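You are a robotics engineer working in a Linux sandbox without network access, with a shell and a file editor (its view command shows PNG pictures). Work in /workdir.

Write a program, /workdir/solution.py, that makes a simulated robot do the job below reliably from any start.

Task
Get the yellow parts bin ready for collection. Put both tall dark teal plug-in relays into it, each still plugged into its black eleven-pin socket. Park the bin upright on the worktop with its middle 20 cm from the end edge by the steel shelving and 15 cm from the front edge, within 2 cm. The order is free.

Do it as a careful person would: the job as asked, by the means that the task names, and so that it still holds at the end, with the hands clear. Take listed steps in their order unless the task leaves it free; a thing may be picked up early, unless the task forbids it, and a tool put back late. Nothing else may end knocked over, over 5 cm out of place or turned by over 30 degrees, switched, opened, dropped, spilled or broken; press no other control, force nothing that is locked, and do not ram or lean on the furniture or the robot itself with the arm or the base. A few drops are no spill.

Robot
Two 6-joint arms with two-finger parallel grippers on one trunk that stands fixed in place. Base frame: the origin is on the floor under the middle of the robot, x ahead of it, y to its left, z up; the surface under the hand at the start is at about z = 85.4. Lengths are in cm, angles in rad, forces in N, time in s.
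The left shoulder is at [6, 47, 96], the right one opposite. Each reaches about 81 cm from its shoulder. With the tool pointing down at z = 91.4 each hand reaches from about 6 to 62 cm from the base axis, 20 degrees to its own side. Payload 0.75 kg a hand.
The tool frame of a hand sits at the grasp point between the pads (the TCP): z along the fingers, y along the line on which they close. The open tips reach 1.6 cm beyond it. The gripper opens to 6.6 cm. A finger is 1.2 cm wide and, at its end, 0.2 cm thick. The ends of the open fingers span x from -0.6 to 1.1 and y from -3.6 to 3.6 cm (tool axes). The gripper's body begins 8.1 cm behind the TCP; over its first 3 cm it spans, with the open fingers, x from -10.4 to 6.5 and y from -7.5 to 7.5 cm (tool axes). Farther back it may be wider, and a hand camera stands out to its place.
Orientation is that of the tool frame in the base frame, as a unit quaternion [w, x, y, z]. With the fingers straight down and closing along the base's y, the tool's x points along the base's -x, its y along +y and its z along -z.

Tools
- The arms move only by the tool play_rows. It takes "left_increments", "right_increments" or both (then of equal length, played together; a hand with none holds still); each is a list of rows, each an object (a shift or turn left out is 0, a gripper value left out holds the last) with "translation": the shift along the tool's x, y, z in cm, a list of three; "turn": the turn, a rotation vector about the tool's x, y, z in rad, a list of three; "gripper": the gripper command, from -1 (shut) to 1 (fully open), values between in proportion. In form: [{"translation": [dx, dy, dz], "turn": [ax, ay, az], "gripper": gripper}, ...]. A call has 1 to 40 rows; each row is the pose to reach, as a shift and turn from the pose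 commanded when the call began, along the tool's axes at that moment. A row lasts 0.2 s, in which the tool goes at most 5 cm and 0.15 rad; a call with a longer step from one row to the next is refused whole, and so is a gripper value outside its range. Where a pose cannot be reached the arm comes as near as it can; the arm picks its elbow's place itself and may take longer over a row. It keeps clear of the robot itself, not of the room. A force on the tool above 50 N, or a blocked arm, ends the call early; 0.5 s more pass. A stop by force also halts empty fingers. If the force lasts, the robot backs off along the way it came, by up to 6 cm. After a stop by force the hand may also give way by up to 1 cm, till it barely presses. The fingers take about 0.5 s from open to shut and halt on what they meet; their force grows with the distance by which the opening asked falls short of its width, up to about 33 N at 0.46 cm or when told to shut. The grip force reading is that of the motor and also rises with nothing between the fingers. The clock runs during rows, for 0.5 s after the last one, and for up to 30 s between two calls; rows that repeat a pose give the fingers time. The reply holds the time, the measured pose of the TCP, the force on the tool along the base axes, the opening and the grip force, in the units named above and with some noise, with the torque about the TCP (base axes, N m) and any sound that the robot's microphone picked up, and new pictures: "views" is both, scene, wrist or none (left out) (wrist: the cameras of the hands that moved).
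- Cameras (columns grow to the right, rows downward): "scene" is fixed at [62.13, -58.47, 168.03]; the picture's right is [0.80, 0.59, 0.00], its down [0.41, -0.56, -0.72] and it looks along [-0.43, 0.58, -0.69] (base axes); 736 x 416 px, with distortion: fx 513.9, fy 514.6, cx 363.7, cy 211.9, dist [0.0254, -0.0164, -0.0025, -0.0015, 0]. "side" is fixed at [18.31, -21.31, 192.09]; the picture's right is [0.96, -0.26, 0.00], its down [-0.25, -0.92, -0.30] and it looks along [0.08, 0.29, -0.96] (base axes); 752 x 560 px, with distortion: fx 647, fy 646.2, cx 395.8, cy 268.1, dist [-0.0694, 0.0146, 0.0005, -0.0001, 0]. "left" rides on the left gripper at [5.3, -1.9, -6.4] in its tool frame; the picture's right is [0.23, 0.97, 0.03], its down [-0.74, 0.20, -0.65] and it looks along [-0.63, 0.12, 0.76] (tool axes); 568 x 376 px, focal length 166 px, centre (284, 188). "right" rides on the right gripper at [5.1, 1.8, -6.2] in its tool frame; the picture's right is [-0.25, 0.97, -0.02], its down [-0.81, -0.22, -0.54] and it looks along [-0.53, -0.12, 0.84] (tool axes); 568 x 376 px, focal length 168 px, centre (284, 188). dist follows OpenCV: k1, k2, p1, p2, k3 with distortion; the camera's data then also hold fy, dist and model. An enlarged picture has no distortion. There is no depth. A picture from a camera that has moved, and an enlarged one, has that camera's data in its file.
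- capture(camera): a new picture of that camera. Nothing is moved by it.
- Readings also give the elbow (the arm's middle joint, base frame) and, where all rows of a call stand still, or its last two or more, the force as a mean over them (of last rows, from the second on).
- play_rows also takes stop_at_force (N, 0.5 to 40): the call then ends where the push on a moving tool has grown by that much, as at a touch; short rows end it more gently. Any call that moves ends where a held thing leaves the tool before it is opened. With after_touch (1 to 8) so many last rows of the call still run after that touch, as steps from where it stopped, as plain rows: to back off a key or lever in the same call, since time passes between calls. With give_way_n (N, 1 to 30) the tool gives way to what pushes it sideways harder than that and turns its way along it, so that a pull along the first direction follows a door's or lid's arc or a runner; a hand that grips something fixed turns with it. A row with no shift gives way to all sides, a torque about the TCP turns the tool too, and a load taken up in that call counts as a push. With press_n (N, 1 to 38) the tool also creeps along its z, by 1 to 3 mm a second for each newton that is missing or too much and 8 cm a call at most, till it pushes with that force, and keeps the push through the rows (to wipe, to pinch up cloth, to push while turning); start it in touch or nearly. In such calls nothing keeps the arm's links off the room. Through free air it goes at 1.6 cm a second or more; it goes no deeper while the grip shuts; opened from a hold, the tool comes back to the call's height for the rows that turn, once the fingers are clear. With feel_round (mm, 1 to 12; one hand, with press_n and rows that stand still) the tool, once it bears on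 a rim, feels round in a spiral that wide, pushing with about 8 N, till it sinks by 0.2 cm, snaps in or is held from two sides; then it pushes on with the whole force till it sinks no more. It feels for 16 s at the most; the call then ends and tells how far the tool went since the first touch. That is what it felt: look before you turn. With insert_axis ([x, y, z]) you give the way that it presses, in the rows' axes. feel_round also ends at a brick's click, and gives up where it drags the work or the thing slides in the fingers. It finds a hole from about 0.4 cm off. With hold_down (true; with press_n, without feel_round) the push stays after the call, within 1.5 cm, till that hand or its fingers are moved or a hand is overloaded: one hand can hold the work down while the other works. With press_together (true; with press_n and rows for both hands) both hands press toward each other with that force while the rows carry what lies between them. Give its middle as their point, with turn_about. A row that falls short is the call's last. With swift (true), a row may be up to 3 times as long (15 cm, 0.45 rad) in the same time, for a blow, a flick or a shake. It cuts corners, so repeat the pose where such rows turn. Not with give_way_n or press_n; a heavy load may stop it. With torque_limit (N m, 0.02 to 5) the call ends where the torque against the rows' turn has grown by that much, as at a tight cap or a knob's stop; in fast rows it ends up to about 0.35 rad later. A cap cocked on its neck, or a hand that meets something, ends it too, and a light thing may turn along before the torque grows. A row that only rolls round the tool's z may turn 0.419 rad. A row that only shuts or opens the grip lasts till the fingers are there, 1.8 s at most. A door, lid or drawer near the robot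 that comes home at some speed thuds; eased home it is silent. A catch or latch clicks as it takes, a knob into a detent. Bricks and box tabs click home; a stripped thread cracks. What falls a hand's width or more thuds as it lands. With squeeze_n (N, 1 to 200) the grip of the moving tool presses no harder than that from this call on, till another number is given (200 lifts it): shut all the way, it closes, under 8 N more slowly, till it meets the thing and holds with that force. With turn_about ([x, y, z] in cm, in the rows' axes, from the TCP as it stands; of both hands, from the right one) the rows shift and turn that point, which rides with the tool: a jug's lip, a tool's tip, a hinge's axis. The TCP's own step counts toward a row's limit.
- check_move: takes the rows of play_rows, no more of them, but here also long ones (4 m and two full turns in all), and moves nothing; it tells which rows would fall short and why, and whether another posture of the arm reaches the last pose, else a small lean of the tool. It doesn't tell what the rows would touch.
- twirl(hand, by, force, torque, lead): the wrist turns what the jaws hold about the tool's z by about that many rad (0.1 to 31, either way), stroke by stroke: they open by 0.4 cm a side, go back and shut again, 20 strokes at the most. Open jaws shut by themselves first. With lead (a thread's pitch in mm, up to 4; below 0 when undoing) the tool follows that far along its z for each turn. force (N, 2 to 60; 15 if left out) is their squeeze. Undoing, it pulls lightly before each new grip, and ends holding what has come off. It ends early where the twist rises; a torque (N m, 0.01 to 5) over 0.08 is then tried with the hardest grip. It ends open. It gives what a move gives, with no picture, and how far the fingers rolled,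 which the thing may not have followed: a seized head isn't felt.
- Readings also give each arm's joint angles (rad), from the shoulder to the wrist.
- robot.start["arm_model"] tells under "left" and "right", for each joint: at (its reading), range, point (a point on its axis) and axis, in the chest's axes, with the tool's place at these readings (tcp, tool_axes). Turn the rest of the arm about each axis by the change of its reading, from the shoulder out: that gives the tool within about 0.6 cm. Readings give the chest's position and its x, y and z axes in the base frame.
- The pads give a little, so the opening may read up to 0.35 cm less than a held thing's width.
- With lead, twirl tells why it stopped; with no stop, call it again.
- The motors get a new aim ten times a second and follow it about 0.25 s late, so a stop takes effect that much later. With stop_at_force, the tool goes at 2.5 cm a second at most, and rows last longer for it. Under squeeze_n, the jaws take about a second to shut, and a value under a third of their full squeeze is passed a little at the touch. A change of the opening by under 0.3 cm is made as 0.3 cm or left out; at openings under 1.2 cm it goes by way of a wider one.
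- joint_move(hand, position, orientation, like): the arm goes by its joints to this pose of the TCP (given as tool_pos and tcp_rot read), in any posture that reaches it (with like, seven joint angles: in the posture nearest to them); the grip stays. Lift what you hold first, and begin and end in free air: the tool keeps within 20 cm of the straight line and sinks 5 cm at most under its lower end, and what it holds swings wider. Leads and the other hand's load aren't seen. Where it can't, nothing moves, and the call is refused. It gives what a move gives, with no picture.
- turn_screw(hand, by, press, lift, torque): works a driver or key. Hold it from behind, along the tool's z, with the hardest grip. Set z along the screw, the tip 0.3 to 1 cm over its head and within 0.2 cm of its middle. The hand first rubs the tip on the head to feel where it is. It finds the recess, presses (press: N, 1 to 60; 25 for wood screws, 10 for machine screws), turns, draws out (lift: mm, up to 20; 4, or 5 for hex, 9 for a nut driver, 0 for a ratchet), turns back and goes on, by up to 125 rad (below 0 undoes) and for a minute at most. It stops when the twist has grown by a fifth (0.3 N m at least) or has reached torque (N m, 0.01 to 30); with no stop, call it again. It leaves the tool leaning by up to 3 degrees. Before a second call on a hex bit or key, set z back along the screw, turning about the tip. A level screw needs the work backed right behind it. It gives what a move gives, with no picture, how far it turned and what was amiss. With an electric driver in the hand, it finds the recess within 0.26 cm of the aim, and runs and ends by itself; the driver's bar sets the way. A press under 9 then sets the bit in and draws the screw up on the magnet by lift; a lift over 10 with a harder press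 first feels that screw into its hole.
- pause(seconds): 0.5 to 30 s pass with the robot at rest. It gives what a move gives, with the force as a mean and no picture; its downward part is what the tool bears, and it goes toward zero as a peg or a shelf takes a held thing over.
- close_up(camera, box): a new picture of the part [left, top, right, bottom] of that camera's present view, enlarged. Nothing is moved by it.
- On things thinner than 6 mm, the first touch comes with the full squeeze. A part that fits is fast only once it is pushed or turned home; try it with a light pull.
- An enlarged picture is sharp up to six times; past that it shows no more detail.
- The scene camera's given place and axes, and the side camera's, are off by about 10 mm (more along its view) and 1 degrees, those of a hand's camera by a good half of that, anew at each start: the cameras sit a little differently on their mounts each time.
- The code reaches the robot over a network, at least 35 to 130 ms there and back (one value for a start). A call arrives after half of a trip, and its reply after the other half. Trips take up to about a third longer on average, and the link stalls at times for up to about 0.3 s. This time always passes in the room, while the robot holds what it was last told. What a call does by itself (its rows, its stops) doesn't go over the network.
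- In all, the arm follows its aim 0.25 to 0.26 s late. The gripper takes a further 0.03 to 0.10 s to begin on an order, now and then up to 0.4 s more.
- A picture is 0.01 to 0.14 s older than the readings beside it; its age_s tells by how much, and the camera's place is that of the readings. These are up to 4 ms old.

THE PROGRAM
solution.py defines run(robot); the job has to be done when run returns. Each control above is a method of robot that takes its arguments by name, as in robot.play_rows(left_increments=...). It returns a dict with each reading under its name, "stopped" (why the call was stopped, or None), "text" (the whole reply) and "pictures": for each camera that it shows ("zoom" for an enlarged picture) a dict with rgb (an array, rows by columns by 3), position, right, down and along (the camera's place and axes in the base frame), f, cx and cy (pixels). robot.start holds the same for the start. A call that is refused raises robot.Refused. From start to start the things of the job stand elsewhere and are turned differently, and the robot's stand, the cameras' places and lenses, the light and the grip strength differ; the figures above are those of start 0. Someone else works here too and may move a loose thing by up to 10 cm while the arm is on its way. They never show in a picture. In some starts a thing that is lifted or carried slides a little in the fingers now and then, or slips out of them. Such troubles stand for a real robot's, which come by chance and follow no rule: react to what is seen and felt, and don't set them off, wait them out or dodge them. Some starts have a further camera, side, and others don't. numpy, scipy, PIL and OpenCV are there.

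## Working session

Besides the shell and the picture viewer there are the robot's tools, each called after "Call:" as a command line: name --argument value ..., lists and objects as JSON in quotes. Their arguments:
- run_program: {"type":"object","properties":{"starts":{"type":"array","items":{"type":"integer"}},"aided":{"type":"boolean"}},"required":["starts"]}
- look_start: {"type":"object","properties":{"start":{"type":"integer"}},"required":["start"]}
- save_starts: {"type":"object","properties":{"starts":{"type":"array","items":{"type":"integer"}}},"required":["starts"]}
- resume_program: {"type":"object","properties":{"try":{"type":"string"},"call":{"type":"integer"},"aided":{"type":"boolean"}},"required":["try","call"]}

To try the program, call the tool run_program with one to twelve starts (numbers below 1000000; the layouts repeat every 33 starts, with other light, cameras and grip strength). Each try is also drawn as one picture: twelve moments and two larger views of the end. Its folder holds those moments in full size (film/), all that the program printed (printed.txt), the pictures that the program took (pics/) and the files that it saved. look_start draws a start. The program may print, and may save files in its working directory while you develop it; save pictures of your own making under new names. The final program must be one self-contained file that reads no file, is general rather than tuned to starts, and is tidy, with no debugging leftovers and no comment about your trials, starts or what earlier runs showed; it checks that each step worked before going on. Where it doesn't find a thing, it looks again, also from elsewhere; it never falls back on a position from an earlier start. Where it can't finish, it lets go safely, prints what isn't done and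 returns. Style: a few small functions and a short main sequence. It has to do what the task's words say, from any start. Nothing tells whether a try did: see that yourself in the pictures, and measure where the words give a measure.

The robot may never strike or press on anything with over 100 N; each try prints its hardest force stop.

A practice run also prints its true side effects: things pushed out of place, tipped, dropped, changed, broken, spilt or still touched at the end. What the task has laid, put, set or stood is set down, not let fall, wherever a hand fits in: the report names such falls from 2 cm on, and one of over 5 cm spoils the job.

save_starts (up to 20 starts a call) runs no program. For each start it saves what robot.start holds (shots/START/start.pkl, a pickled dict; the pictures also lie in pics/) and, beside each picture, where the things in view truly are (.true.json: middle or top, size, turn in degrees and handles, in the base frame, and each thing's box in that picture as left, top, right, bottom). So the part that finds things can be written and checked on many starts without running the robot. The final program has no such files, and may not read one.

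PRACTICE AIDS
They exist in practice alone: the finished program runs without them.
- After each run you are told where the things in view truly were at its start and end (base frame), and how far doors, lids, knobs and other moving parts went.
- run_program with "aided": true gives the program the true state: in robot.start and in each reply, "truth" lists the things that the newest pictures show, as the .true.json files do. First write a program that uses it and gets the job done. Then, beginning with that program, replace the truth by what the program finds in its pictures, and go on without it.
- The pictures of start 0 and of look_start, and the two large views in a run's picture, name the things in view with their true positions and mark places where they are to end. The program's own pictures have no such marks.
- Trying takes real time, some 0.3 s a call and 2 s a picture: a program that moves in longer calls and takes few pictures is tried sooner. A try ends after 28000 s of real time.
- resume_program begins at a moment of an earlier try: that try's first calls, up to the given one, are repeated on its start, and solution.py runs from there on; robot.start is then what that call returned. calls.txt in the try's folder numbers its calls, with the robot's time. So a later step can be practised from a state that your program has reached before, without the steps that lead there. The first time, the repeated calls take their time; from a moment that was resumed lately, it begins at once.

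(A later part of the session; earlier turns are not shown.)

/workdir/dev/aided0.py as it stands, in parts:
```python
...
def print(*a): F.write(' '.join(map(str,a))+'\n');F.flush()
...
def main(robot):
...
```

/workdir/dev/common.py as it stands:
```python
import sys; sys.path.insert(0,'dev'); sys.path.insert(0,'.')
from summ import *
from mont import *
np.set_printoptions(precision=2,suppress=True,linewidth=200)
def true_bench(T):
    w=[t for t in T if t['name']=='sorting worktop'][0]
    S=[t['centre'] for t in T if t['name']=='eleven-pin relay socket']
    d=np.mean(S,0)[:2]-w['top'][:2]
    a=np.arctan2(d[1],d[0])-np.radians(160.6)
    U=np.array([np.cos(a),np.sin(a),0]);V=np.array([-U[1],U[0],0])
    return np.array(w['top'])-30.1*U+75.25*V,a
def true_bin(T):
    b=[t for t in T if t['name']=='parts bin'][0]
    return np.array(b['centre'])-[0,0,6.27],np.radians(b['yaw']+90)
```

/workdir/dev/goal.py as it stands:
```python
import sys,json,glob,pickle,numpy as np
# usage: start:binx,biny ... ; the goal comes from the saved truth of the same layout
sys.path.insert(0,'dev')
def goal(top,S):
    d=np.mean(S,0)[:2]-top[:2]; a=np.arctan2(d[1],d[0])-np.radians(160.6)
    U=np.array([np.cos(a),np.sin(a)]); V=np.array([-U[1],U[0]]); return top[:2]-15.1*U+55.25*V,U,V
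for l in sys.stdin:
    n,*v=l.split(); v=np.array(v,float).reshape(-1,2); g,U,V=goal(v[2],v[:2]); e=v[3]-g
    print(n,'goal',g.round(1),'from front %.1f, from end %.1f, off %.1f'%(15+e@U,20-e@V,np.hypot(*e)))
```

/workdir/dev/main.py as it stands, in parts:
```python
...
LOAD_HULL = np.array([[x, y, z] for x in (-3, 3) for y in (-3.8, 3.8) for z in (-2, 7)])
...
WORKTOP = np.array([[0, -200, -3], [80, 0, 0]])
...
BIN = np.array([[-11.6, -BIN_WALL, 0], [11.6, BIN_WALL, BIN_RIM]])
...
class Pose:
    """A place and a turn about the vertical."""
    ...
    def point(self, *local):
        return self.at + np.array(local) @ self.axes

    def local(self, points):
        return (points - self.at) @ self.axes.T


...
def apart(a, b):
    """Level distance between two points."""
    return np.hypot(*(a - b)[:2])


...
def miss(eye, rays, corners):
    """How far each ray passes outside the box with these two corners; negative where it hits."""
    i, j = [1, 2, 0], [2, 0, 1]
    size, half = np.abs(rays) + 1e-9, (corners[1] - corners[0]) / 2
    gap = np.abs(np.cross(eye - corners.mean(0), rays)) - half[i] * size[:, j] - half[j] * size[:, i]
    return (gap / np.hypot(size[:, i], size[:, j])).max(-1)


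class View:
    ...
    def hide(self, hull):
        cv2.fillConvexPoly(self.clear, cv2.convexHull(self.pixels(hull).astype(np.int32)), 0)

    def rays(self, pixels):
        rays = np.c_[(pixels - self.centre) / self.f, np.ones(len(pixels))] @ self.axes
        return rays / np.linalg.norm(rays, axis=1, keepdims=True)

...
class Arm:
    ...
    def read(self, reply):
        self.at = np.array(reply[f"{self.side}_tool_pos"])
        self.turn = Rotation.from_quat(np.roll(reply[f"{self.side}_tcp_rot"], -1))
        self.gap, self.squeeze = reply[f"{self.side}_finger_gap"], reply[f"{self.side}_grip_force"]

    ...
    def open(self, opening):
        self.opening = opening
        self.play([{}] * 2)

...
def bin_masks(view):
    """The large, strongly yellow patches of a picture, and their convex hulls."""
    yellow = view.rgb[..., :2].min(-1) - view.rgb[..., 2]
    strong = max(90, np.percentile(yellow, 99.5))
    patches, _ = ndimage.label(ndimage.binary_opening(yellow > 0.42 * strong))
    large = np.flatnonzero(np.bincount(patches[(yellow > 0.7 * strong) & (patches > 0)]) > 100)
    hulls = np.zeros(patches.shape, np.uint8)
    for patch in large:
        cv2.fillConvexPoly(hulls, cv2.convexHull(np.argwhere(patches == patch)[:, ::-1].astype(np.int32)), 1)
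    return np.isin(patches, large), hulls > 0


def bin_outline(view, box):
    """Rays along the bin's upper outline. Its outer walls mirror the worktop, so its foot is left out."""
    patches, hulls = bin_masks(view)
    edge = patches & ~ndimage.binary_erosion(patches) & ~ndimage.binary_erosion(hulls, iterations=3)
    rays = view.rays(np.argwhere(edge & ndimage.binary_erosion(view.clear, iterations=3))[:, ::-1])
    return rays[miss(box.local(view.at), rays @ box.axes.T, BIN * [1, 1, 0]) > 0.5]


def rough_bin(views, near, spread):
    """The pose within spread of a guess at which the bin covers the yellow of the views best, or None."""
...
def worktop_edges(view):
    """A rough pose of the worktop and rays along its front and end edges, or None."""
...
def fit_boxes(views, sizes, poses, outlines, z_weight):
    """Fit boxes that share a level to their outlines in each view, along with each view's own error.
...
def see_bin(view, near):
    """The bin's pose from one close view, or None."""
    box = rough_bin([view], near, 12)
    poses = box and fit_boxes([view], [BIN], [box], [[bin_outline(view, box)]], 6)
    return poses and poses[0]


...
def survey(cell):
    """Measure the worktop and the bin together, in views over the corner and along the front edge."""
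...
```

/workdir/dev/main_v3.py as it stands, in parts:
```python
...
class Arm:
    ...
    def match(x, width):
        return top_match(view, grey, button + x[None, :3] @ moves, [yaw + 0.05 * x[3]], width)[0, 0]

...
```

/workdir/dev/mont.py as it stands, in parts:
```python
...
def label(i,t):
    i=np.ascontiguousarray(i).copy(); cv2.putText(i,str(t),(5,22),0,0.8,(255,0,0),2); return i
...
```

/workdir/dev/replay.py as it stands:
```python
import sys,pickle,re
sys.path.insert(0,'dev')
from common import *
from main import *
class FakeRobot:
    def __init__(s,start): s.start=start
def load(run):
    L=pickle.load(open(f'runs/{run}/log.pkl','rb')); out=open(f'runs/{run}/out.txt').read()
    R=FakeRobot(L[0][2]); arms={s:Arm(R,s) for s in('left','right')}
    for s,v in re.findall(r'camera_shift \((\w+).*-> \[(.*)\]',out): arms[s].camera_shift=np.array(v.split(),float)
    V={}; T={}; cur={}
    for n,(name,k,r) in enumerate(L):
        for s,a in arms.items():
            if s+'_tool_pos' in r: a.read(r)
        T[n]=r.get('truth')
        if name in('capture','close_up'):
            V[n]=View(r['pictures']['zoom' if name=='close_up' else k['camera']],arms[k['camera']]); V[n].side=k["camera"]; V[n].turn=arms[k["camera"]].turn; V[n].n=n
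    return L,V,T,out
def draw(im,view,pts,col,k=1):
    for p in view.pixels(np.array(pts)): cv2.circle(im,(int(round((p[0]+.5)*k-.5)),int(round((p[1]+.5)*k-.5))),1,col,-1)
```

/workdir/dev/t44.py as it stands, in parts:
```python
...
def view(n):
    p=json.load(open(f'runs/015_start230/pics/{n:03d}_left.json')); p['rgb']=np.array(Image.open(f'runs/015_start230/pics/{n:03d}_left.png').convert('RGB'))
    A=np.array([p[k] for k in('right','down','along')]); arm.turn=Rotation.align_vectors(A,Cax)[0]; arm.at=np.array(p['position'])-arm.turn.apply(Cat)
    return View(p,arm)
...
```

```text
truly, parts that move: 0.1-30 s delay dial turns from -135 (shut) to 135 (open) degrees: 0 at the start, 0 to 0 on the way, 0 at the end; timer release catch turns from 0 (shut) to 16 (open) degrees: -0 at the start, -0 to -0 on the way, -0 at the end; front carton flap turns from 0 (shut) to 128 (open) degrees: 128 at the start, 128 to 128 on the way, 128 at the end; label flap turns from 0 (shut) to 100 (open) degrees: -0 at the start, -0 to -0 on the way, -0 at the end; 10-180 s delay dial turns from -135 (shut) to 135 (open) degrees: -0 at the start, -0 to -0 on the way, -0 at the end; contact carrier slides from 0 (shut) to 4 (open) mm: -0 at the start, -0 to -0 on the way, -0 at the end; level timer range dial turns from -135 (shut) to 135 (open) degrees: -0 at the start, -0 to -0 on the way, -0 at the end; timer release catch turns from 0 (shut) to 16 (open) degrees: -0 at the start, -0 to -0 on the way, -0 at the end

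start 361: the program ran to its end; ended at 279 s after 188 calls; force stops 0; side effects: none; picture: runs/018_start361/film.png
truly, at the start (base frame, cm): eleven-pin relay socket middle [31.9, -27.7, 86.9], turned -86.0 degrees; parts bin middle [39.0, 3.2, 92.0], turned -86.0 degrees; eleven-pin relay socket middle [32.2, -31.9, 86.9], turned -86.0 degrees; sorting worktop top [55.0, -36.0, 85.7], turned -86.0 degrees; relay test button middle [32.0, -28.2, 94.0], slid to -0.0 (shut 0.0, open 0.2); relay test button middle [32.2, -32.4, 94.0], slid to -0.0 (shut 0.0, open 0.2); teal plug-in relay middle [31.9, -27.7, 90.3], turned -86.0 degrees; teal plug-in relay middle [32.2, -31.9, 90.3], turned -86.0 degrees; eight-pin relay socket middle [31.1, -22.8, 86.9], turned -82.0 degrees; relay armature middle [39.1, -25.0, 87.2], slid to -0.0 (shut 0.0, open 0.2); miniature relay middle [40.2, -21.1, 86.8], turned -86.0 degrees; miniature relay middle [40.3, -17.9, 86.8], turned -92.0 degrees; eight-pin relay middle [41.8, -24.9, 87.4], turned -86.0 degrees; relay armature middle [40.0, -28.7, 87.2], slid to -0.0 (shut 0.0, open 0.2); eleven-pin relay middle [42.6, -28.4, 87.4], turned -84.0 degrees; relay armature middle [40.1, -32.4, 87.2], slid to -0.0 (shut 0.0, open 0.2)
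truly, at the end (base frame, cm): eleven-pin relay socket middle [40.5, 18.8, 87.3], turned 2.0 degrees; parts bin middle [35.9, 18.3, 92.0], turned -86.0 degrees; eleven-pin relay socket middle [31.3, 17.6, 87.3], turned 3.0 degrees; sorting worktop top [55.0, -36.0, 85.7], turned -86.0 degrees; relay test button middle [31.8, 17.7, 94.3], slid to -0.0 (shut 0.0, open 0.2); teal plug-in relay middle [31.3, 17.6, 90.7], turned 3.0 degrees; overload relay middle [32.5, -39.2, 89.0], turned -85.0 degrees; eight-pin relay socket middle [31.1, -22.8, 86.9], turned -82.0 degrees; 0.1-30 s delay dial middle [39.4, -48.3, 98.3], turned to 0.0 degrees (shut -135.0, open 135.0); 10-180 s delay dial middle [30.8, -47.4, 91.0], turned to -0.0 degrees (shut -135.0, open 135.0); relay test button middle [41.0, 18.9, 94.3], slid to -0.0 (shut 0.0, open 0.2); timer release catch middle [37.4, -48.6, 94.8], turned to -0.0 degrees (shut 0.0, open 16.0); pneumatic timer middle [39.4, -48.3, 95.4], turned -81.0 degrees; overload relay middle [39.7, -37.9, 89.0], turned -83.0 degrees; relay armature middle [39.1, -25.0, 87.2], slid to -0.0 (shut 0.0, open 0.2); relay armature middle [40.0, -28.7, 87.2], slid to -0.0 (shut 0.0, open 0.2)
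truly, parts that move: relay test button slides from 0 (shut) to 2 (open) mm: -0 at the start, -0 to -0 on the way, -0 at the end; relay armature slides from 0 (shut) to 2 (open) mm: -0 at the start, -0 to -0 on the way, -0 at the end; 0.1-30 s delay dial turns from -135 (shut) to 135 (open) degrees: 0 at the start, 0 to 0 on the way, 0 at the end; 10-180 s delay dial turns from -135 (shut) to 135 (open) degrees: -0 at the start, -0 to -0 on the way, -0 at the end; timer release catch turns from 0 (shut) to 16 (open) degrees: -0 at the start, -0 to -0 on the way, -0 at the end; overload stop button slides from 0 (shut) to 2 (open) mm: -0 at the start, -0 to -0 on the way, -0 at the end; overload reset button slides from 0 (shut) to 2 (open) mm: -0 at the start, -0 to -0 on the way, -0 at the end; right screw box flap turns from 0 (shut) to 112 (open) degrees: 112 at the start, 112 to 112 on the way, 112 at the end

start 362: the program ran to its end; ended at 261 s after 163 calls; force stops 0; side effects: none; picture: runs/018_start362/film.png
truly, at the start (base frame, cm): eleven-pin relay socket middle [32.5, -18.7, 85.8], turned -85.0 degrees; parts bin middle [38.2, 5.1, 90.9], turned -85.0 degrees; eleven-pin relay socket middle [32.7, -22.9, 85.8], turned -85.0 degrees; sorting worktop top [55.7, -26.8, 84.6], turned -85.0 degrees; relay test button middle [32.5, -19.2, 92.9], slid to -0.0 (shut 0.0, open 0.2); relay test button middle [32.8, -23.4, 92.9], slid to -0.0 (shut 0.0, open 0.2); teal plug-in relay middle [32.5, -18.7, 89.2], turned -85.0 degrees; teal plug-in relay middle [32.7, -22.9, 89.2], turned -85.0 degrees; eight-pin relay socket middle [31.6, -13.8, 85.8], turned -82.0 degrees; relay armature middle [39.7, -16.0, 86.1], slid to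 -0.0 (shut 0.0, open 0.2); miniature relay middle [40.7, -12.1, 85.7], turned -85.0 degrees; miniature relay middle [40.8, -8.8, 85.7], turned -91.0 degrees; eight-pin relay middle [42.3, -15.8, 86.3], turned -85.0 degrees; relay armature middle [40.6, -19.6, 86.1], slid to -0.0 (shut 0.0, open 0.2); eleven-pin relay middle [43.2, -19.3, 86.3], turned -83.0 degrees; overload relay middle [33.2, -30.2, 87.9], turned -85.0 degrees
truly, at the end (base frame, cm): eleven-pin relay socket middle [40.3, 26.9, 86.2], turned 1.0 degrees; parts bin middle [35.7, 27.5, 90.9], turned -87.0 degrees; eleven-pin relay socket middle [30.8, 27.1, 86.2], turned 2.0 degrees; sorting worktop top [55.7, -26.8, 84.6], turned -85.0 degrees; 0.1-30 s delay dial middle [40.2, -39.2, 97.2], turned to 0.0 degrees (shut -135.0, open 135.0); timer release catch middle [38.1, -39.6, 93.7], turned to -0.0 degrees (shut 0.0, open 16.0); 10-180 s delay dial middle [30.6, -40.1, 89.9], turned to -0.0 degrees (shut -135.0, open 135.0); pneumatic timer middle [40.2, -39.2, 94.3], turned -80.0 degrees; overload relay middle [33.2, -30.2, 87.9], turned -85.0 degrees; relay test button middle [31.3, 27.2, 93.2], slid to -0.0 (shut 0.0, open 0.2); pneumatic timer middle [30.6, -40.1, 87.1], turned -87.0 degrees; timer release catch middle [28.5, -40.2, 86.5], turned to -0.0 degrees (shut 0.0, open 16.0); teal plug-in relay middle [30.8, 27.1, 89.6], turned 2.0 degrees; relay test button middle [40.8, 26.9, 93.2], slid to -0.0 (shut 0.0, open 0.2); overload relay middle [40.3, -28.8, 87.9], turned -82.0 degrees; control relay middle [40.0, -39.3, 88.3], turned -80.0 degrees
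truly, parts that move: relay test button slides from 0 (shut) to 2 (open) mm: -0 at the start, -0 to -0 on the way, -0 at the end; relay armature slides from 0 (shut) to 2 (open) mm: -0 at the start, -0 to -0 on the way, -0 at the end; 0.1-30 s delay dial turns from -135 (shut) to 135 (open) degrees: 0 at the start, 0 to 0 on the way, 0 at the end; timer release catch turns from 0 (shut) to 16 (open) degrees: -0 at the start, -0 to -0 on the way, -0 at the end; 10-180 s delay dial turns from -135 (shut) to 135 (open) degrees: -0 at the start, -0 to -0 on the way, -0 at the end; overload stop button slides from 0 (shut) to 2 (open) mm: -0 at the start, -0 to -0 on the way, -0 at the end; timer release catch turns from 0 (shut) to 16 (open) degrees: -0 at the start, -0 to -0 on the way, -0 at the end; timer release catch turns from 0 (shut) to 16 (open) degrees: -0 at the start, -0 to -0 on the way, -0 at the end
```

```bash
cd /workdir && cp dev/main.py dev/main_v8.py; python3 dev/goal.py <<'E' | sed 's/goal \[[^]]*\]//'
330 32.4 -17.2 32.6 -21.4 55.4 -26 37.2 28.7
332 35.1 -24.3 34.6 -28.4 56.4 -36.5 47.1 20.4
334 30.3 -20.4 30.3 -24.5 52.9 -29.8 36 26.3
339 37.6 -17.4 37.9 -21.5 61 -24.9 40.2 29
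341 31.1 -18.3 30.7 -22.5 52.9 -29.6 41 26.7
343 32.3 -24.9 32.4 -29.1 55.2 -33.5 36.7 20.6
348 28.3 -25.4 28.2 -29.6 50.7 -35.5 35.8 20.1
352 36.7 -21.9 36.3 -26 58.4 -33.3 46.6 23.6
357 36.1 -24.1 35.6 -28.3 57.4 -36.3 47.8 20.6
358 34.9 -13.7 34.5 -17.8 56.5 -25.4 45.3 30.9
361 31.9 -27.7 32.2 -31.9 55 -36 35.9 18.3
362 32.5 -18.7 32.7 -22.9 55.7 -26.8 35.7 27.5
E
grep -E "survey|close_in|move_relay|stopped|look_into" runs/018_start339/out.txt | sed -E 's/ +/ /g' | cut -c1-140; tail -32 runs/018_start339/out.txt | sed -E 's/ +/ /g' | cut -c1-140
```

```text
330  from front 14.9, from end 19.6, off 0.4
332  from front 15.1, from end 19.6, off 0.4
334  from front 14.6, from end 18.8, off 1.3
339  from front 15.3, from end 19.4, off 0.6
341  from front 15.0, from end 19.7, off 0.3
343  from front 15.0, from end 20.1, off 0.1
348  from front 15.0, from end 19.7, off 0.3
352  from front 14.6, from end 19.2, off 0.8
357  from front 14.9, from end 19.6, off 0.4
358  from front 14.5, from end 20.0, off 0.5
361  from front 15.1, from end 19.7, off 0.3
362  from front 14.8, from end 19.5, off 0.6
* survey () -> (<23.6 45.9 85.2 5d>, <45.3 12.0 85.2 5d>)
* close_in (left) -> <40.5 17.7 85.1 5d>
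* survey () -> (<23.7 46.3 85.0 5d>, <40.7 26.5 85.0 4d>)
* close_in (left) -> <40.8 27.2 85.0 4d>
* survey () -> (<23.5 46.2 84.9 5d>, <40.3 27.4 84.9 4d>)
* close_in (right) -> <37.6 -16.9 90.9 99d>
* move_relay () -> True
* look_into_bin () -> (0.00, <45.0 27.6 89.0 5d>)
* close_in (left) -> <39.1 -0.5 91.0 93d>
 105 154.2 l [36.97, 2.52, 104.05] gap 0.0 25.7 Fz 3.4 stopped in row 7 (left hand): the held thing left the tool; the commanded p
* move_relay () -> False
* look_into_bin () -> (0.00, <44.9 27.6 89.0 5d>)
* look_into_bin () -> (0.00, <44.9 27.6 89.0 5d>)
* close_in (left) -> <36.1 2.6 90.9 91d>
 140 209.4 l [35.77, 3.09, 103.62] gap 0.0 26.0 Fz 0.4 stopped in row 7 (left hand): the held thing left the tool; the commanded p
* move_relay () -> False
* look_into_bin () -> (0.00, <44.9 27.6 89.0 5d>)
* look_into_bin () -> (0.00, <44.9 27.5 89.0 5d>)
* close_in (left) -> <36.1 3.1 90.9 93d>
* move_relay () -> True
* look_into_bin () -> (21.04, <36.0 26.7 89.0 5d>)
* close_in (right) -> <38.0 -21.2 90.9 99d>
 211 321.8 r [38.62, -2.18, 96.22] gap 0.0 25.7 Fz 5.5 stopped in row 9 (right hand): the held thing left the tool; the commanded 
* move_relay () -> False
* close_in (right) -> <38.8 -3.6 88.2 85d L>
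* move_relay () -> True
* look_into_bin () -> (21.00, <35.9 26.8 88.9 5d>)
* close_in (left) -> <38.9 1.5 88.2 90d L>
* move_relay () -> True
* look_into_bin () -> (44.16, <42.5 27.3 89.0 6d>)
* survey () -> (<20.4 45.3 85.3 10d>, <36.8 28.1 85.3 10d>)
* close_in (left) -> <39.9 28.0 85.4 5d>
* survey () -> (<23.1 45.9 84.9 6d>, <41.9 27.4 84.9 5d>)
* close_in (left) -> <42.4 28.3 85.0 4d>
* survey () -> (<20.0 45.2 85.5 11d>, <36.4 28.7 85.5 13d>)
* close_in (left) -> <40.0 28.4 85.5 7d>
* survey () -> (<23.6 46.0 85.0 5d>, <42.5 27.3 85.0 4d>)
* close_in (left) -> <42.7 28.3 85.0 5d>
* survey () -> (<20.1 45.2 85.4 10d>, <36.5 28.6 85.4 13d>)
* close_in (left) -> <40.0 28.5 85.4 7d>
* survey () -> (<23.3 45.9 84.9 5d>, <42.1 27.3 84.9 4d>)
* close_in (left) -> <42.7 28.3 84.9 5d>
* survey () -> (<19.9 45.2 85.4 11d>, <36.4 28.6 85.4 13d>)
 382 574.2 l [39.21, 35.78, 96.59] gap 0.3 33.0 Fz 4.0
* close_in (left) -> <40.0 28.5 85.4 7d>
 383 575.5 l [38.96, 35.81, 96.97] gap 0.29 33.3 Fz -6.6
 384 576.9 l [41.02, 35.41, 97.31] gap 0.26 32.7 Fz -6.0
 385 578.1 l [41.57, 35.41, 96.61] gap 0.29 32.8 Fz 6.0
 386 579.6 l [41.74, 35.45, 96.58] gap 6.6 0.0 Fz 4.9
 387 581.2 l [41.79, 35.42, 102.92] gap 6.6 0.1 Fz -7.9
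 388 583.9 l [26.02, 36.78, 111.75] gap 6.6 0.0 Fz 6.8
 390 586.0 l [27.99, 24.6, 111.79] gap 6.6 0.0 Fz -11.7
 392 588.5 l [31.3, 7.63, 111.54] gap 6.6 0.0 Fz -15.5
* survey () -> (<23.3 45.9 84.9 5d>, <42.1 27.3 84.9 4d>)
 394 593.0 l [41.81, 34.19, 108.54] gap 6.6 0.1 Fz 8.4
* see_bin (V395) -> <42.4 28.2 84.9 4d>
 396 595.0 l [41.98, 35.49, 100.96] gap 6.6 0.0 Fz 3.8
* see_bin (V397) -> <42.7 28.3 84.9 5d>
 398 596.5 l [41.96, 35.52, 99.86] gap 6.6 0.1 Fz 6.0
 399 597.7 l [42.0, 35.49, 98.81] gap 6.6 0.1 Fz 5.5
 400 598.9 l [41.96, 35.5, 97.39] gap 6.6 0.1 Fz 7.0
 401 600.2 l [42.15, 35.48, 96.15] gap 6.6 0.2 Fz 5.9
 402 601.6 l [42.17, 35.57, 96.05] gap 0.3 32.8 Fz 11.7
* close_in (left) -> <42.7 28.3 84.9 5d>
 403 602.8 l [41.87, 35.64, 96.27] gap 0.29 32.9 Fz -8.8
 404 604.2 l [39.82, 35.8, 96.15] gap 0.3 33.2 Fz 0.6
 405 605.6 l [39.79, 35.83, 96.06] gap 0.3 32.7 Fz 11.9
 406 607.2 l [39.74, 35.6, 95.91] gap 6.59 0.1 Fz 5.3
 407 608.9 l [39.7, 35.57, 103.12] gap 6.59 0.0 Fz -7.6
 408 611.1 l [28.45, 37.14, 111.05] gap 6.59 0.1 Fz 6.4
 410 613.2 l [29.05, 24.4, 111.26] gap 6.59 0.1 Fz -10.4
 412 615.8 l [30.69, 7.54, 111.02] gap 6.59 0.1 Fz -14.6
* survey () -> (<19.9 45.2 85.4 11d>, <36.4 28.6 85.4 13d>)
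 414 617.9 l [30.7, 7.53, 111.02] gap 6.59 0.2 Fz -15.6
 415 618.9 r [23.82, -31.29, 113.09] gap 6.58 0.1 Fz 5.0
```

```bash
cd /workdir && cat > dev/t46.py <<'E'
import sys
sys.path.insert(0,'dev')
from replay import *
from PIL import Image
F=lambda x:x and '<%.1f %.1f %.1f %.1fd>'%(*x.at,np.degrees(x.yaw))
L,V,T,out=load(sys.argv[1]); rows=[]
for ns in sys.argv[2:]:
    views=[V[int(n)] for n in ns.split(',')]; edges=[worktop_edges(v) for v in views]
    w=[e for e in edges if e][0][0]
    box = rough_bin(views, Pose(w.point(20, -30, 0), w.yaw), 22)
    outlines = [[e[1] if e else np.empty((0, 3)) for e in edges], [bin_outline(v, box) for v in views]]
    r=fit_boxes(views, (WORKTOP, BIN), (w, box), outlines, 1.2)
    print([F(e and e[0]) for e in edges],r and [F(p) for p in r]); ims=[]
    for v,a,b in zip(views,*outlines):
        im=v.rgb.astype(np.uint8).copy(); draw(im,v,v.at+a*20,(255,0,0)); draw(im,v,v.at+b*20,(0,0,255)); ims.append(im[:260])
    rows.append(np.hstack(ims))
Image.fromarray(np.vstack(rows)).save('m.png')
E
python3 dev/t46.py 018_start339 389,391,393 409,411,413
```

```text
['<24.0 44.6 85.2 5.4d>', '<23.8 43.0 85.2 5.4d>', '<24.3 40.3 85.2 4.9d>'] ['<23.3 45.9 84.9 4.8d>', '<42.1 27.2 84.9 3.6d>']
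['<24.2 44.8 85.2 5.2d>', '<24.0 43.0 85.2 5.3d>', None] ['<20.1 45.3 85.5 10.7d>', '<36.5 28.7 85.5 13.4d>']
```

View /workdir/m.png

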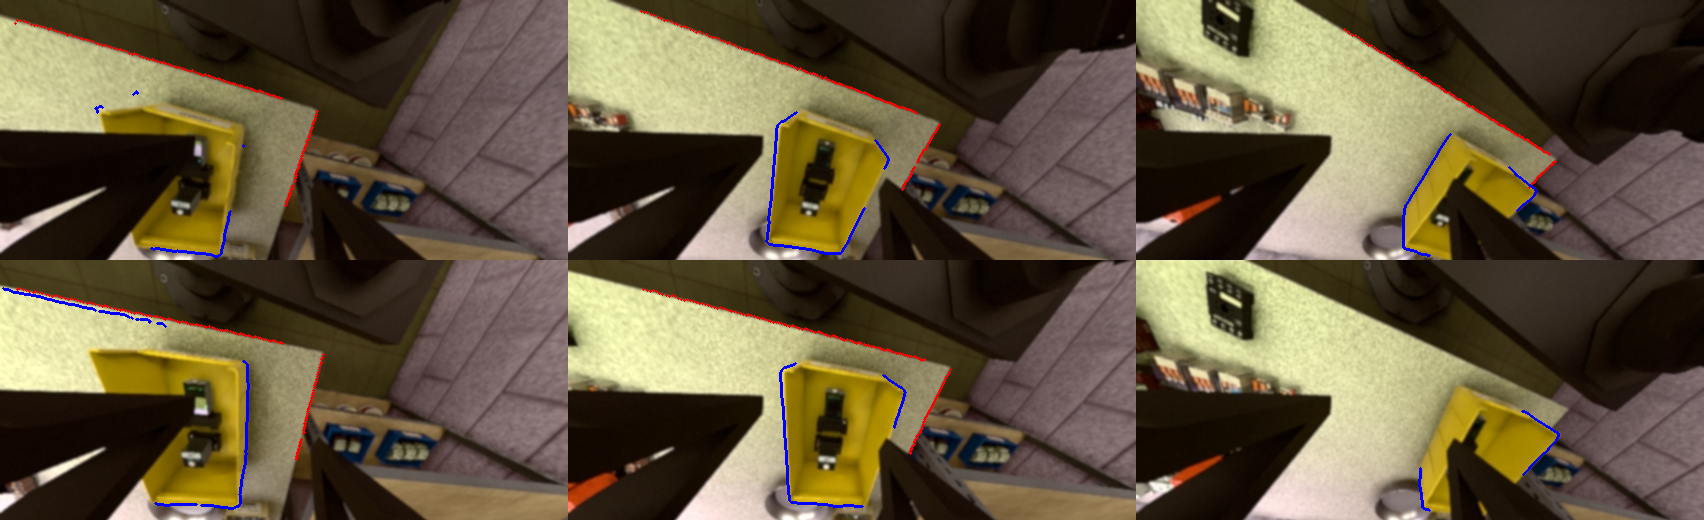

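```bash
cd /workdir && cat > dev/t47.py <<'E'
import sys,glob,os
os.environ['OMP_NUM_THREADS']='1'; os.environ['OPENBLAS_NUM_THREADS']='1'
sys.path.insert(0,'dev')
from replay import *
from multiprocessing import Pool
def P(s): v=[float(x) for x in s.strip('<>d').split()]; return Pose(v[:3],np.radians(v[3]))
def surveys(run):
    L,V,T,out=load(run); lines=out.split('\n'); res=[]; n=0
    for l in lines:
        m=re.match(r'   (\d+) ',l)
        if m: n=int(m[1])
        m=re.match(r'\* survey.*-> \((<.*>), (<.*>)\)',l)
        if m and all(k in V for k in(n-3,n-1,n+1)): res.append(([V[k] for k in(n-3,n-1,n+1)],P(m[1]),P(m[2])))
    return L,res
def one(d):
    try: L,res=surveys(d[5:])
    except Exception as e: return None
    if not res: return None
    W=[];B=[];Y=[]
    for views,w,b in res[:2]:
        for v in views:
            px=np.argwhere(ndimage.binary_erosion(v.clear,iterations=4))[::7]; rays=v.rays(px[:,::-1]); c=v.rgb[tuple(px.T)]
            mb=miss(b.local(v.at),rays@b.axes.T,BIN); mw=miss(w.local(v.at),rays@w.axes.T,np.array([[1,-48,0],[28,-1,0]]))
            mi=miss(b.local(v.at),rays@b.axes.T,BIN+[[6,0,3],[0,0,0]])
            y=c[:,:2].min(1)-c[:,2]; s=y/(c[:,:2].min(1)+1); strong=max(90,np.percentile(y,99.5))
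            W.append(s[(mw<0)&(mb>1.5)&(y>0.25*strong)]); B.append(s[(mi<-.6)&(y>.42*strong)]); Y.append(y[(mw<0)&(mb>1.5)]/strong)
    W,B,Y=map(np.concatenate,(W,B,Y))
    return d[5:],np.percentile(Y,99).round(2),np.percentile(W,95).round(2) if len(W)>50 else 0,np.percentile(B,[0.5,5,50]).round(2)
if __name__=='__main__':
  with Pool(3) as Q:
    R=[r for r in Q.map(one,sorted(glob.glob('runs/01[0-46-8]_*'))) if r]
  print(len(R))
  for r in sorted(R,key=lambda r:-r[1])[:8]: print(*r)
  print()
  for r in sorted(R,key=lambda r:r[3][1])[:8]: print(*r)
E
python3 dev/t47.py
```

```text
43
018_start362 0.72 0.96 [0.42 0.48 0.9 ]
011_start28 0.71 0.69 [0.41 0.55 0.89]
012_start28 0.71 0.67 [0.4  0.55 0.89]
016_start230 0.66 0.98 [0.43 0.5  0.89]
018_start339 0.62 0.32 [0.55 0.64 0.95]
018_start358 0.55 0.98 [0.45 0.67 0.97]
014_start105 0.46 0.89 [0.41 0.53 0.95]
018_start357 0.43 0.25 [0.44 0.54 0.86]

012_start18 0.3 0.42 [0.29 0.31 0.68]
011_start18 0.3 0.38 [0.3  0.36 0.79]
013_start52 0.21 0.97 [0.31 0.36 0.85]
014_start104 0.3 0.13 [0.33 0.37 0.85]
018_start352 0.19 0 [0.28 0.37 0.83]
012_start21 0.39 0.24 [0.35 0.39 0.79]
013_start56 0.09 0 [0.31 0.4  0.86]
011_start21 0.39 0.22 [0.33 0.41 0.73]
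```

```bash
cd /workdir && cat > dev/t48.py <<'E'
import sys,glob,os
sys.path.insert(0,'dev')
from t47 import *
import main
cv2.setNumThreads(0)
def mk(kind):
  def bin_masks(view):
    warm, blue = view.rgb[..., :2].min(-1), view.rgb[..., 2]
    ok=True; gain=1
    if 'w' in kind:
        pale=(blue>0.55*warm)&(warm>np.percentile(warm[blue>0.55*warm],70))
        gain=max(1,np.percentile(warm[pale]/blue[pale],75))
    yellow = warm - gain*blue
    if 's' in kind: ok=yellow>(0.25 if 'w' in kind else 0.36)*warm
    strong = max(90, np.percentile(yellow, 99.5))
    patches, _ = ndimage.label(ndimage.binary_opening((yellow > 0.42 * strong)&ok))
    large = np.flatnonzero(np.bincount(patches[(yellow > 0.7 * strong) & (patches > 0)]) > 100)
    hulls = np.zeros(patches.shape, np.uint8)
    for patch in large:
        cv2.fillConvexPoly(hulls, cv2.convexHull(np.argwhere(patches == patch)[:, ::-1].astype(np.int32)), 1)
    return np.isin(patches, large), hulls > 0
  return bin_masks
END={102:(14.8,19.5),104:(15.3,19.2),105:(15.3,19.3),106:(15.2,19.3),107:(14.9,19.8),330:(14.9,19.6),332:(15.1,19.6),334:(14.6,18.8),339:(15.3,19.4),341:(15,19.7),343:(15,20.1),348:(15,19.7),352:(14.6,19.2),357:(14.9,19.6),358:(14.5,20),361:(15.1,19.7),362:(14.8,19.5)}
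KINDS=sys.argv[1:]
def one(d):
    try: L,res=surveys(d[5:])
    except Exception as e: return None
    if not res: return None
    if 'truth' in L[0][2]:
        c,a=true_bench(L[0][2]['truth']); T=[r['truth'] for *_,r in L if any(t['name']=='parts bin' for t in r.get('truth',[]))][-1]
        true=Pose(c,a).local(true_bin(T)[0])[:2]
    else:
        n=int(d.split('start')[1])
        if n not in END: return None
        true=np.array(END[n])*[1,-1]
    views=res[-1][0]; w=res[0][1]; edges=[worktop_edges(v) for v in views]; out=[]
    for kind in KINDS:
        if kind!='m': main.bin_masks=mk(kind)
        box = rough_bin(views, Pose(w.point(20, -30, 0), w.yaw), 22)
        bo=[bin_outline(v, box) for v in views]
        far=sum((np.abs(miss(box.local(v.at),r@box.axes.T,BIN))>4).sum() for v,r in zip(views,bo))
        r=fit_boxes(views, (WORKTOP, BIN), (w, box), [[e[1] if e else np.empty((0, 3)) for e in edges],bo], 1.2)
        out.append([*(r[0].local(r[1].at)[:2]-true if r else (9,9)),sum(map(len,bo)),far])
    return d[5:],np.array(out)
def safe(d):
    try: return one(d)
    except IndexError: return None
if __name__=='__main__':
  with Pool(3) as Q: R=[r for r in Q.map(safe,sorted(glob.glob('runs/01[0-468]_*'))) if r]
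  A=np.array([r[1] for r in R]); print(len(R))
  for i,k in enumerate(KINDS):
    e=np.hypot(*A[:,i,:2].T); o=np.argsort(-e)[:4]
    print(k,'mean',np.median(A[:,i,:2],0),'sd',A[:,i,:2].std(0),'n',np.sort(A[:,i,2])[[0,1,len(R)//2]],'far',np.sort(A[:,i,3])[-5:],[(R[j][0],A[j,i,:2].round(1).tolist()) for j in o])
E
time python3 dev/t48.py o s w ws
```

```text
42
o mean [ 0.06 -0.21] sd [0.67 2.29] n [470. 546. 693.] far [ 0.  0.  0.  0. 25.] [('011_start18', [-3.0, -15.2]), ('018_start339', [-2.3, 0.1]), ('011_start21', [-2.0, 0.5]), ('014_start106', [-0.0, -0.6])]
s mean [ 0.13 -0.25] sd [0.48 2.29] n [456. 471. 688.] far [0. 0. 0. 0. 0.] [('011_start18', [-2.9, -15.1]), ('014_start106', [0.0, -0.6]), ('014_start105', [0.1, -0.6]), ('014_start104', [0.2, -0.6])]
w mean [ 0.14 -0.27] sd [0.49 2.29] n [456. 459. 688.] far [0. 0. 0. 0. 0.] [('011_start18', [-3.0, -15.2]), ('014_start106', [0.0, -1.0]), ('013_start50', [0.0, -0.9]), ('013_start57', [0.4, -0.5])]
ws mean [ 0.14 -0.27] sd [0.49 2.29] n [456. 459. 688.] far [0. 0. 0. 0. 0.] [('011_start18', [-3.0, -15.2]), ('014_start106', [0.0, -1.0]), ('013_start50', [0.0, -0.9]), ('013_start57', [0.4, -0.5])]
real	0m58.042s
user	1m50.112s
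sys	0m2.672s
```

```bash
cd /workdir && python3 - <<'E'
p='dev/main.py'; s=open(p).read()
a='''    yellow = view.rgb[..., :2].min(-1) - view.rgb[..., 2]
    strong = max(90, np.percentile(yellow, 99.5))
    patches, _ = ndimage.label(ndimage.binary_opening(yellow > 0.42 * strong))
'''
assert a in s
s=s.replace(a,'''    warm = view.rgb[..., :2].min(-1)
    yellow = warm - view.rgb[..., 2]
    strong = max(90, np.percentile(yellow, 99.5))
    patches, _ = ndimage.label(ndimage.binary_opening(yellow > np.maximum(0.42 * strong, 0.36 * warm)))
''')
open(p,'w').write(s)
E
grep -E "survey|'part" runs/011_start18/out.txt | sed -E "s/\('elev[^)]*\)//g; s/ +/ /g" | tail -5
cat > dev/t49.py <<'E'
import sys,glob,os
sys.path.insert(0,'dev')
from t47 import *
cv2.setNumThreads(0)
def one(d):
    L,V,T,out=load(d[5:]); lines=out.split('\n'); last=None; res=[]
    for i,l in enumerate(lines):
        m=re.match(r'\* survey.*-> \((<.*>), (<.*>)\)',l)
        if m: last=P(m[2])
        m=re.match(r'\* see_bin \(V(\d+)\) -> (.*)',l)
        if not m: continue
        p=None if m[2]=='None' else P(m[2]); v=V[int(m[1])]; held='bin_' in lines[i+1][:8]
        if held: v.hide(v.hand+v.turn.apply(LOAD_HULL))
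        q=see_bin(v,last)
        res.append((d[5:],m[1],held,bool(p),bool(q),round(apart(p.at,q.at),1) if p and q else 9))
        if p and not held: last=p
    return res
with Pool(3) as Q: R=sum(Q.map(one,sorted(glob.glob('runs/01[248]_*')+['runs/013_start52','runs/013_start56'])),[])
print(len(R),np.percentile([r[-1] for r in R],[50,90,95])); [print(*r) for r in R if r[-1]>0.7]
E
time python3 dev/t49.py
```

```text
 T ('part', [36.0, 20.1, 92.2], -89.0, 0)
* survey (left) -> (<20.8 40.6 86.0 1d>, <36.5 21.2 86.0 2d>)
 T ('part', [36.7, 29.5, 92.2], -115.0, 0) 
 T ('part', [36.7, 29.6, 92.2], -115.0, 0) 
 T ('part', [39.1, 35.2, 92.2], -127.0, 0) 
289 [0.1 0.2 0.2]
012_start18 54 False True True 3.7
012_start21 123 True True True 1.0
012_start27 80 True True True 1.0
012_start41 24 False False False 9
real	0m25.505s
user	0m46.070s
sys	0m1.163s
```

```bash
cd /workdir && grep -E "survey|'part|see_bin|close_in" runs/012_start18/out.txt | sed -E "s/\('elev[^)]*\)//g; s/ +/ /g" | head -24; cat > dev/t50.py <<'E'
import sys
sys.path.insert(0,'dev')
from t47 import *
from PIL import Image
import main_v8 as old
L,V,T,out=load('012_start18'); F=lambda x:x and '<%.1f %.1f %.1f %.1fd>'%(*x.at,np.degrees(x.yaw)); rows=[]
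for n in (52,54):
  v=V[n]; near=P(re.findall(r'see_bin \(V52\) -> (.*)',out)[0]); ims=[]
  for M in (old,sys.modules['main']):
    b=M.rough_bin([v],near,12); print(n,F(b),F(M.see_bin(v,near)))
    im=v.rgb.astype(np.uint8).copy(); im[M.bin_masks(v)[0]]//=np.array([1,2,1],np.uint8); draw(im,v,v.at+M.bin_outline(v,b)*20,(0,0,255)); ims.append(im[:280])
  rows.append(np.hstack(ims))
Image.fromarray(np.vstack(rows)).save('m.png')
E
python3 dev/t50.py
```

```text
 T ('part', [45.6, -4.7, 92.2], -90.0, 0) 
* survey () -> (<19.9 39.9 85.4 2d>, <46.2 -3.1 85.4 1d>)
* see_bin (V22) -> <45.7 -3.9 85.4 1d>
* see_bin (V25) -> <44.5 -3.4 85.4 0d>
* see_bin (V27) -> <43.5 -3.4 85.4 0d>
* see_bin (V29) -> <46.8 -3.2 85.4 1d>
* see_bin (V32) -> <45.5 -3.7 85.4 1d>
* see_bin (V35) -> <44.8 -3.4 85.4 0d>
* see_bin (V37) -> <43.6 -3.4 85.4 0d>
* close_in (left) -> None
* survey () -> (<19.9 40.3 85.6 2d>, <46.5 -2.9 85.6 1d>)
* see_bin (V47) -> <45.7 -3.9 85.6 0d>
* see_bin (V50) -> <44.5 -3.5 85.6 0d>
* see_bin (V52) -> <43.3 -3.5 85.6 0d>
* see_bin (V54) -> <43.1 -3.4 85.6 0d>
 T ('part', [45.6, -4.5, 92.2], -91.0, 0)
* close_in (left) -> <43.1 -3.4 85.6 0d>
 T ('part', [45.5, -4.2, 92.7], -91.0, 3)
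 T ('part', [39.1, -4.5, 92.6], -89.0, 3)
 T ('part', [37.9, 20.1, 93.8], -90.0, 7)
 T ('part', [38.0, 20.2, 93.4], -90.0, 5)
 T ('part', [37.2, 20.4, 92.2], -89.0, 0)
* survey () -> (<20.9 40.5 85.9 1d>, <37.7 21.3 85.9 2d>)
* see_bin (V74) -> <36.8 21.3 85.9 1d>
52 <43.3 -3.5 85.6 0.0d> <43.3 -3.5 85.6 0.2d>
52 <48.8 -2.0 85.6 5.7d> <43.6 -3.5 85.6 0.1d>
54 <43.8 -3.0 85.6 3.4d> <43.1 -3.4 85.6 0.5d>
54 <47.3 -2.5 85.6 4.0d> <46.8 -3.3 85.6 0.6d>
```

View /workdir/m.png

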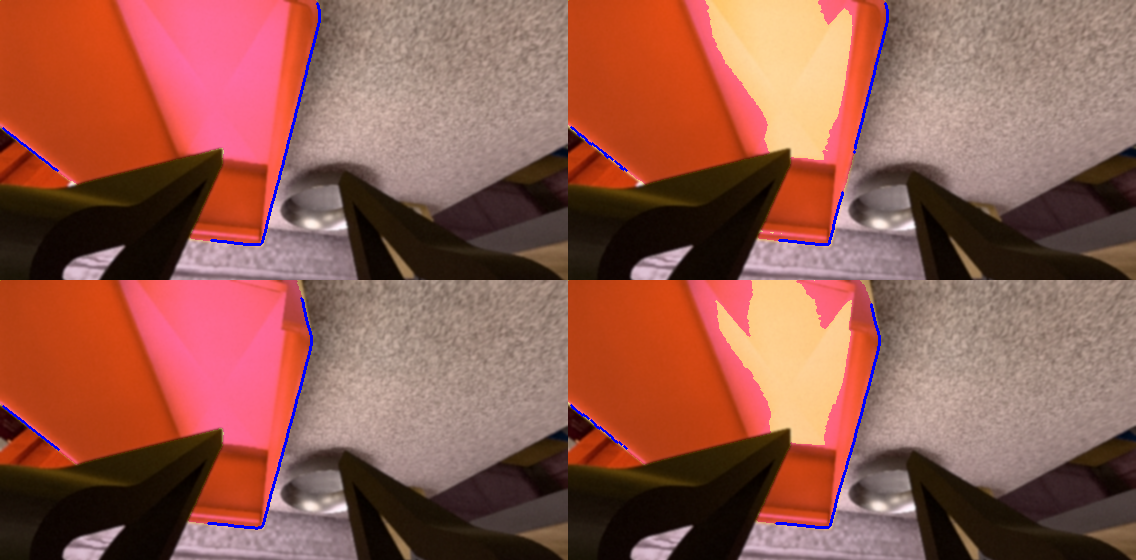

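```bash
cd /workdir && python3 - <<'E'
p='dev/main.py'; s=open(p).read()
a='''    patches, _ = ndimage.label(ndimage.binary_opening(yellow > np.maximum(0.42 * strong, 0.36 * warm)))
'''
assert a in s
s=s.replace(a,'''    patches, _ = ndimage.label(ndimage.binary_opening(yellow > 0.42 * strong))
    patches *= ndimage.binary_opening(yellow > 0.36 * warm)  # Pale yellow may be the worktop in warm light.
''')
open(p,'w').write(s)
E
python3 dev/t48.py m; python3 dev/t49.py; for d in runs/018_*; do echo -n "${d#runs/018_}: "; grep -E "close_in|see_bin|survey|shift|slid|there" $d/out.txt | grep -E "None|slid.*True|there.*False" | cut -c3-40 | tr '\n' ';'; grep -c "left the tool" $d/out.txt; done
```

```text
42
m mean [ 0.13 -0.25] sd [0.48 2.29] n [461. 471. 689.] far [0. 0. 0. 0. 0.] [('011_start18', [-2.9, -15.1]), ('014_start106', [0.0, -0.6]), ('014_start105', [0.1, -0.6]), ('014_start104', [0.2, -0.6])]
289 [0.1 0.2 0.2]
012_start18 54 False True True 3.7
012_start21 123 True True True 1.0
012_start27 80 True True True 1.0
012_start41 24 False False False 9
start330: 0
start332: 0
start334: 0
start339: 3
start341: 0
start343: 0
start348: 0
start352: 0
start357: 0
start358: 0
start361: 0
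start362: 0
```

```bash
cd /workdir && cp dev/main.py dev/main_v9.py && cp dev/main.py solution.py && python3 -c "import solution" && awk 'length>120' solution.py | wc -l
```

```text
0
```

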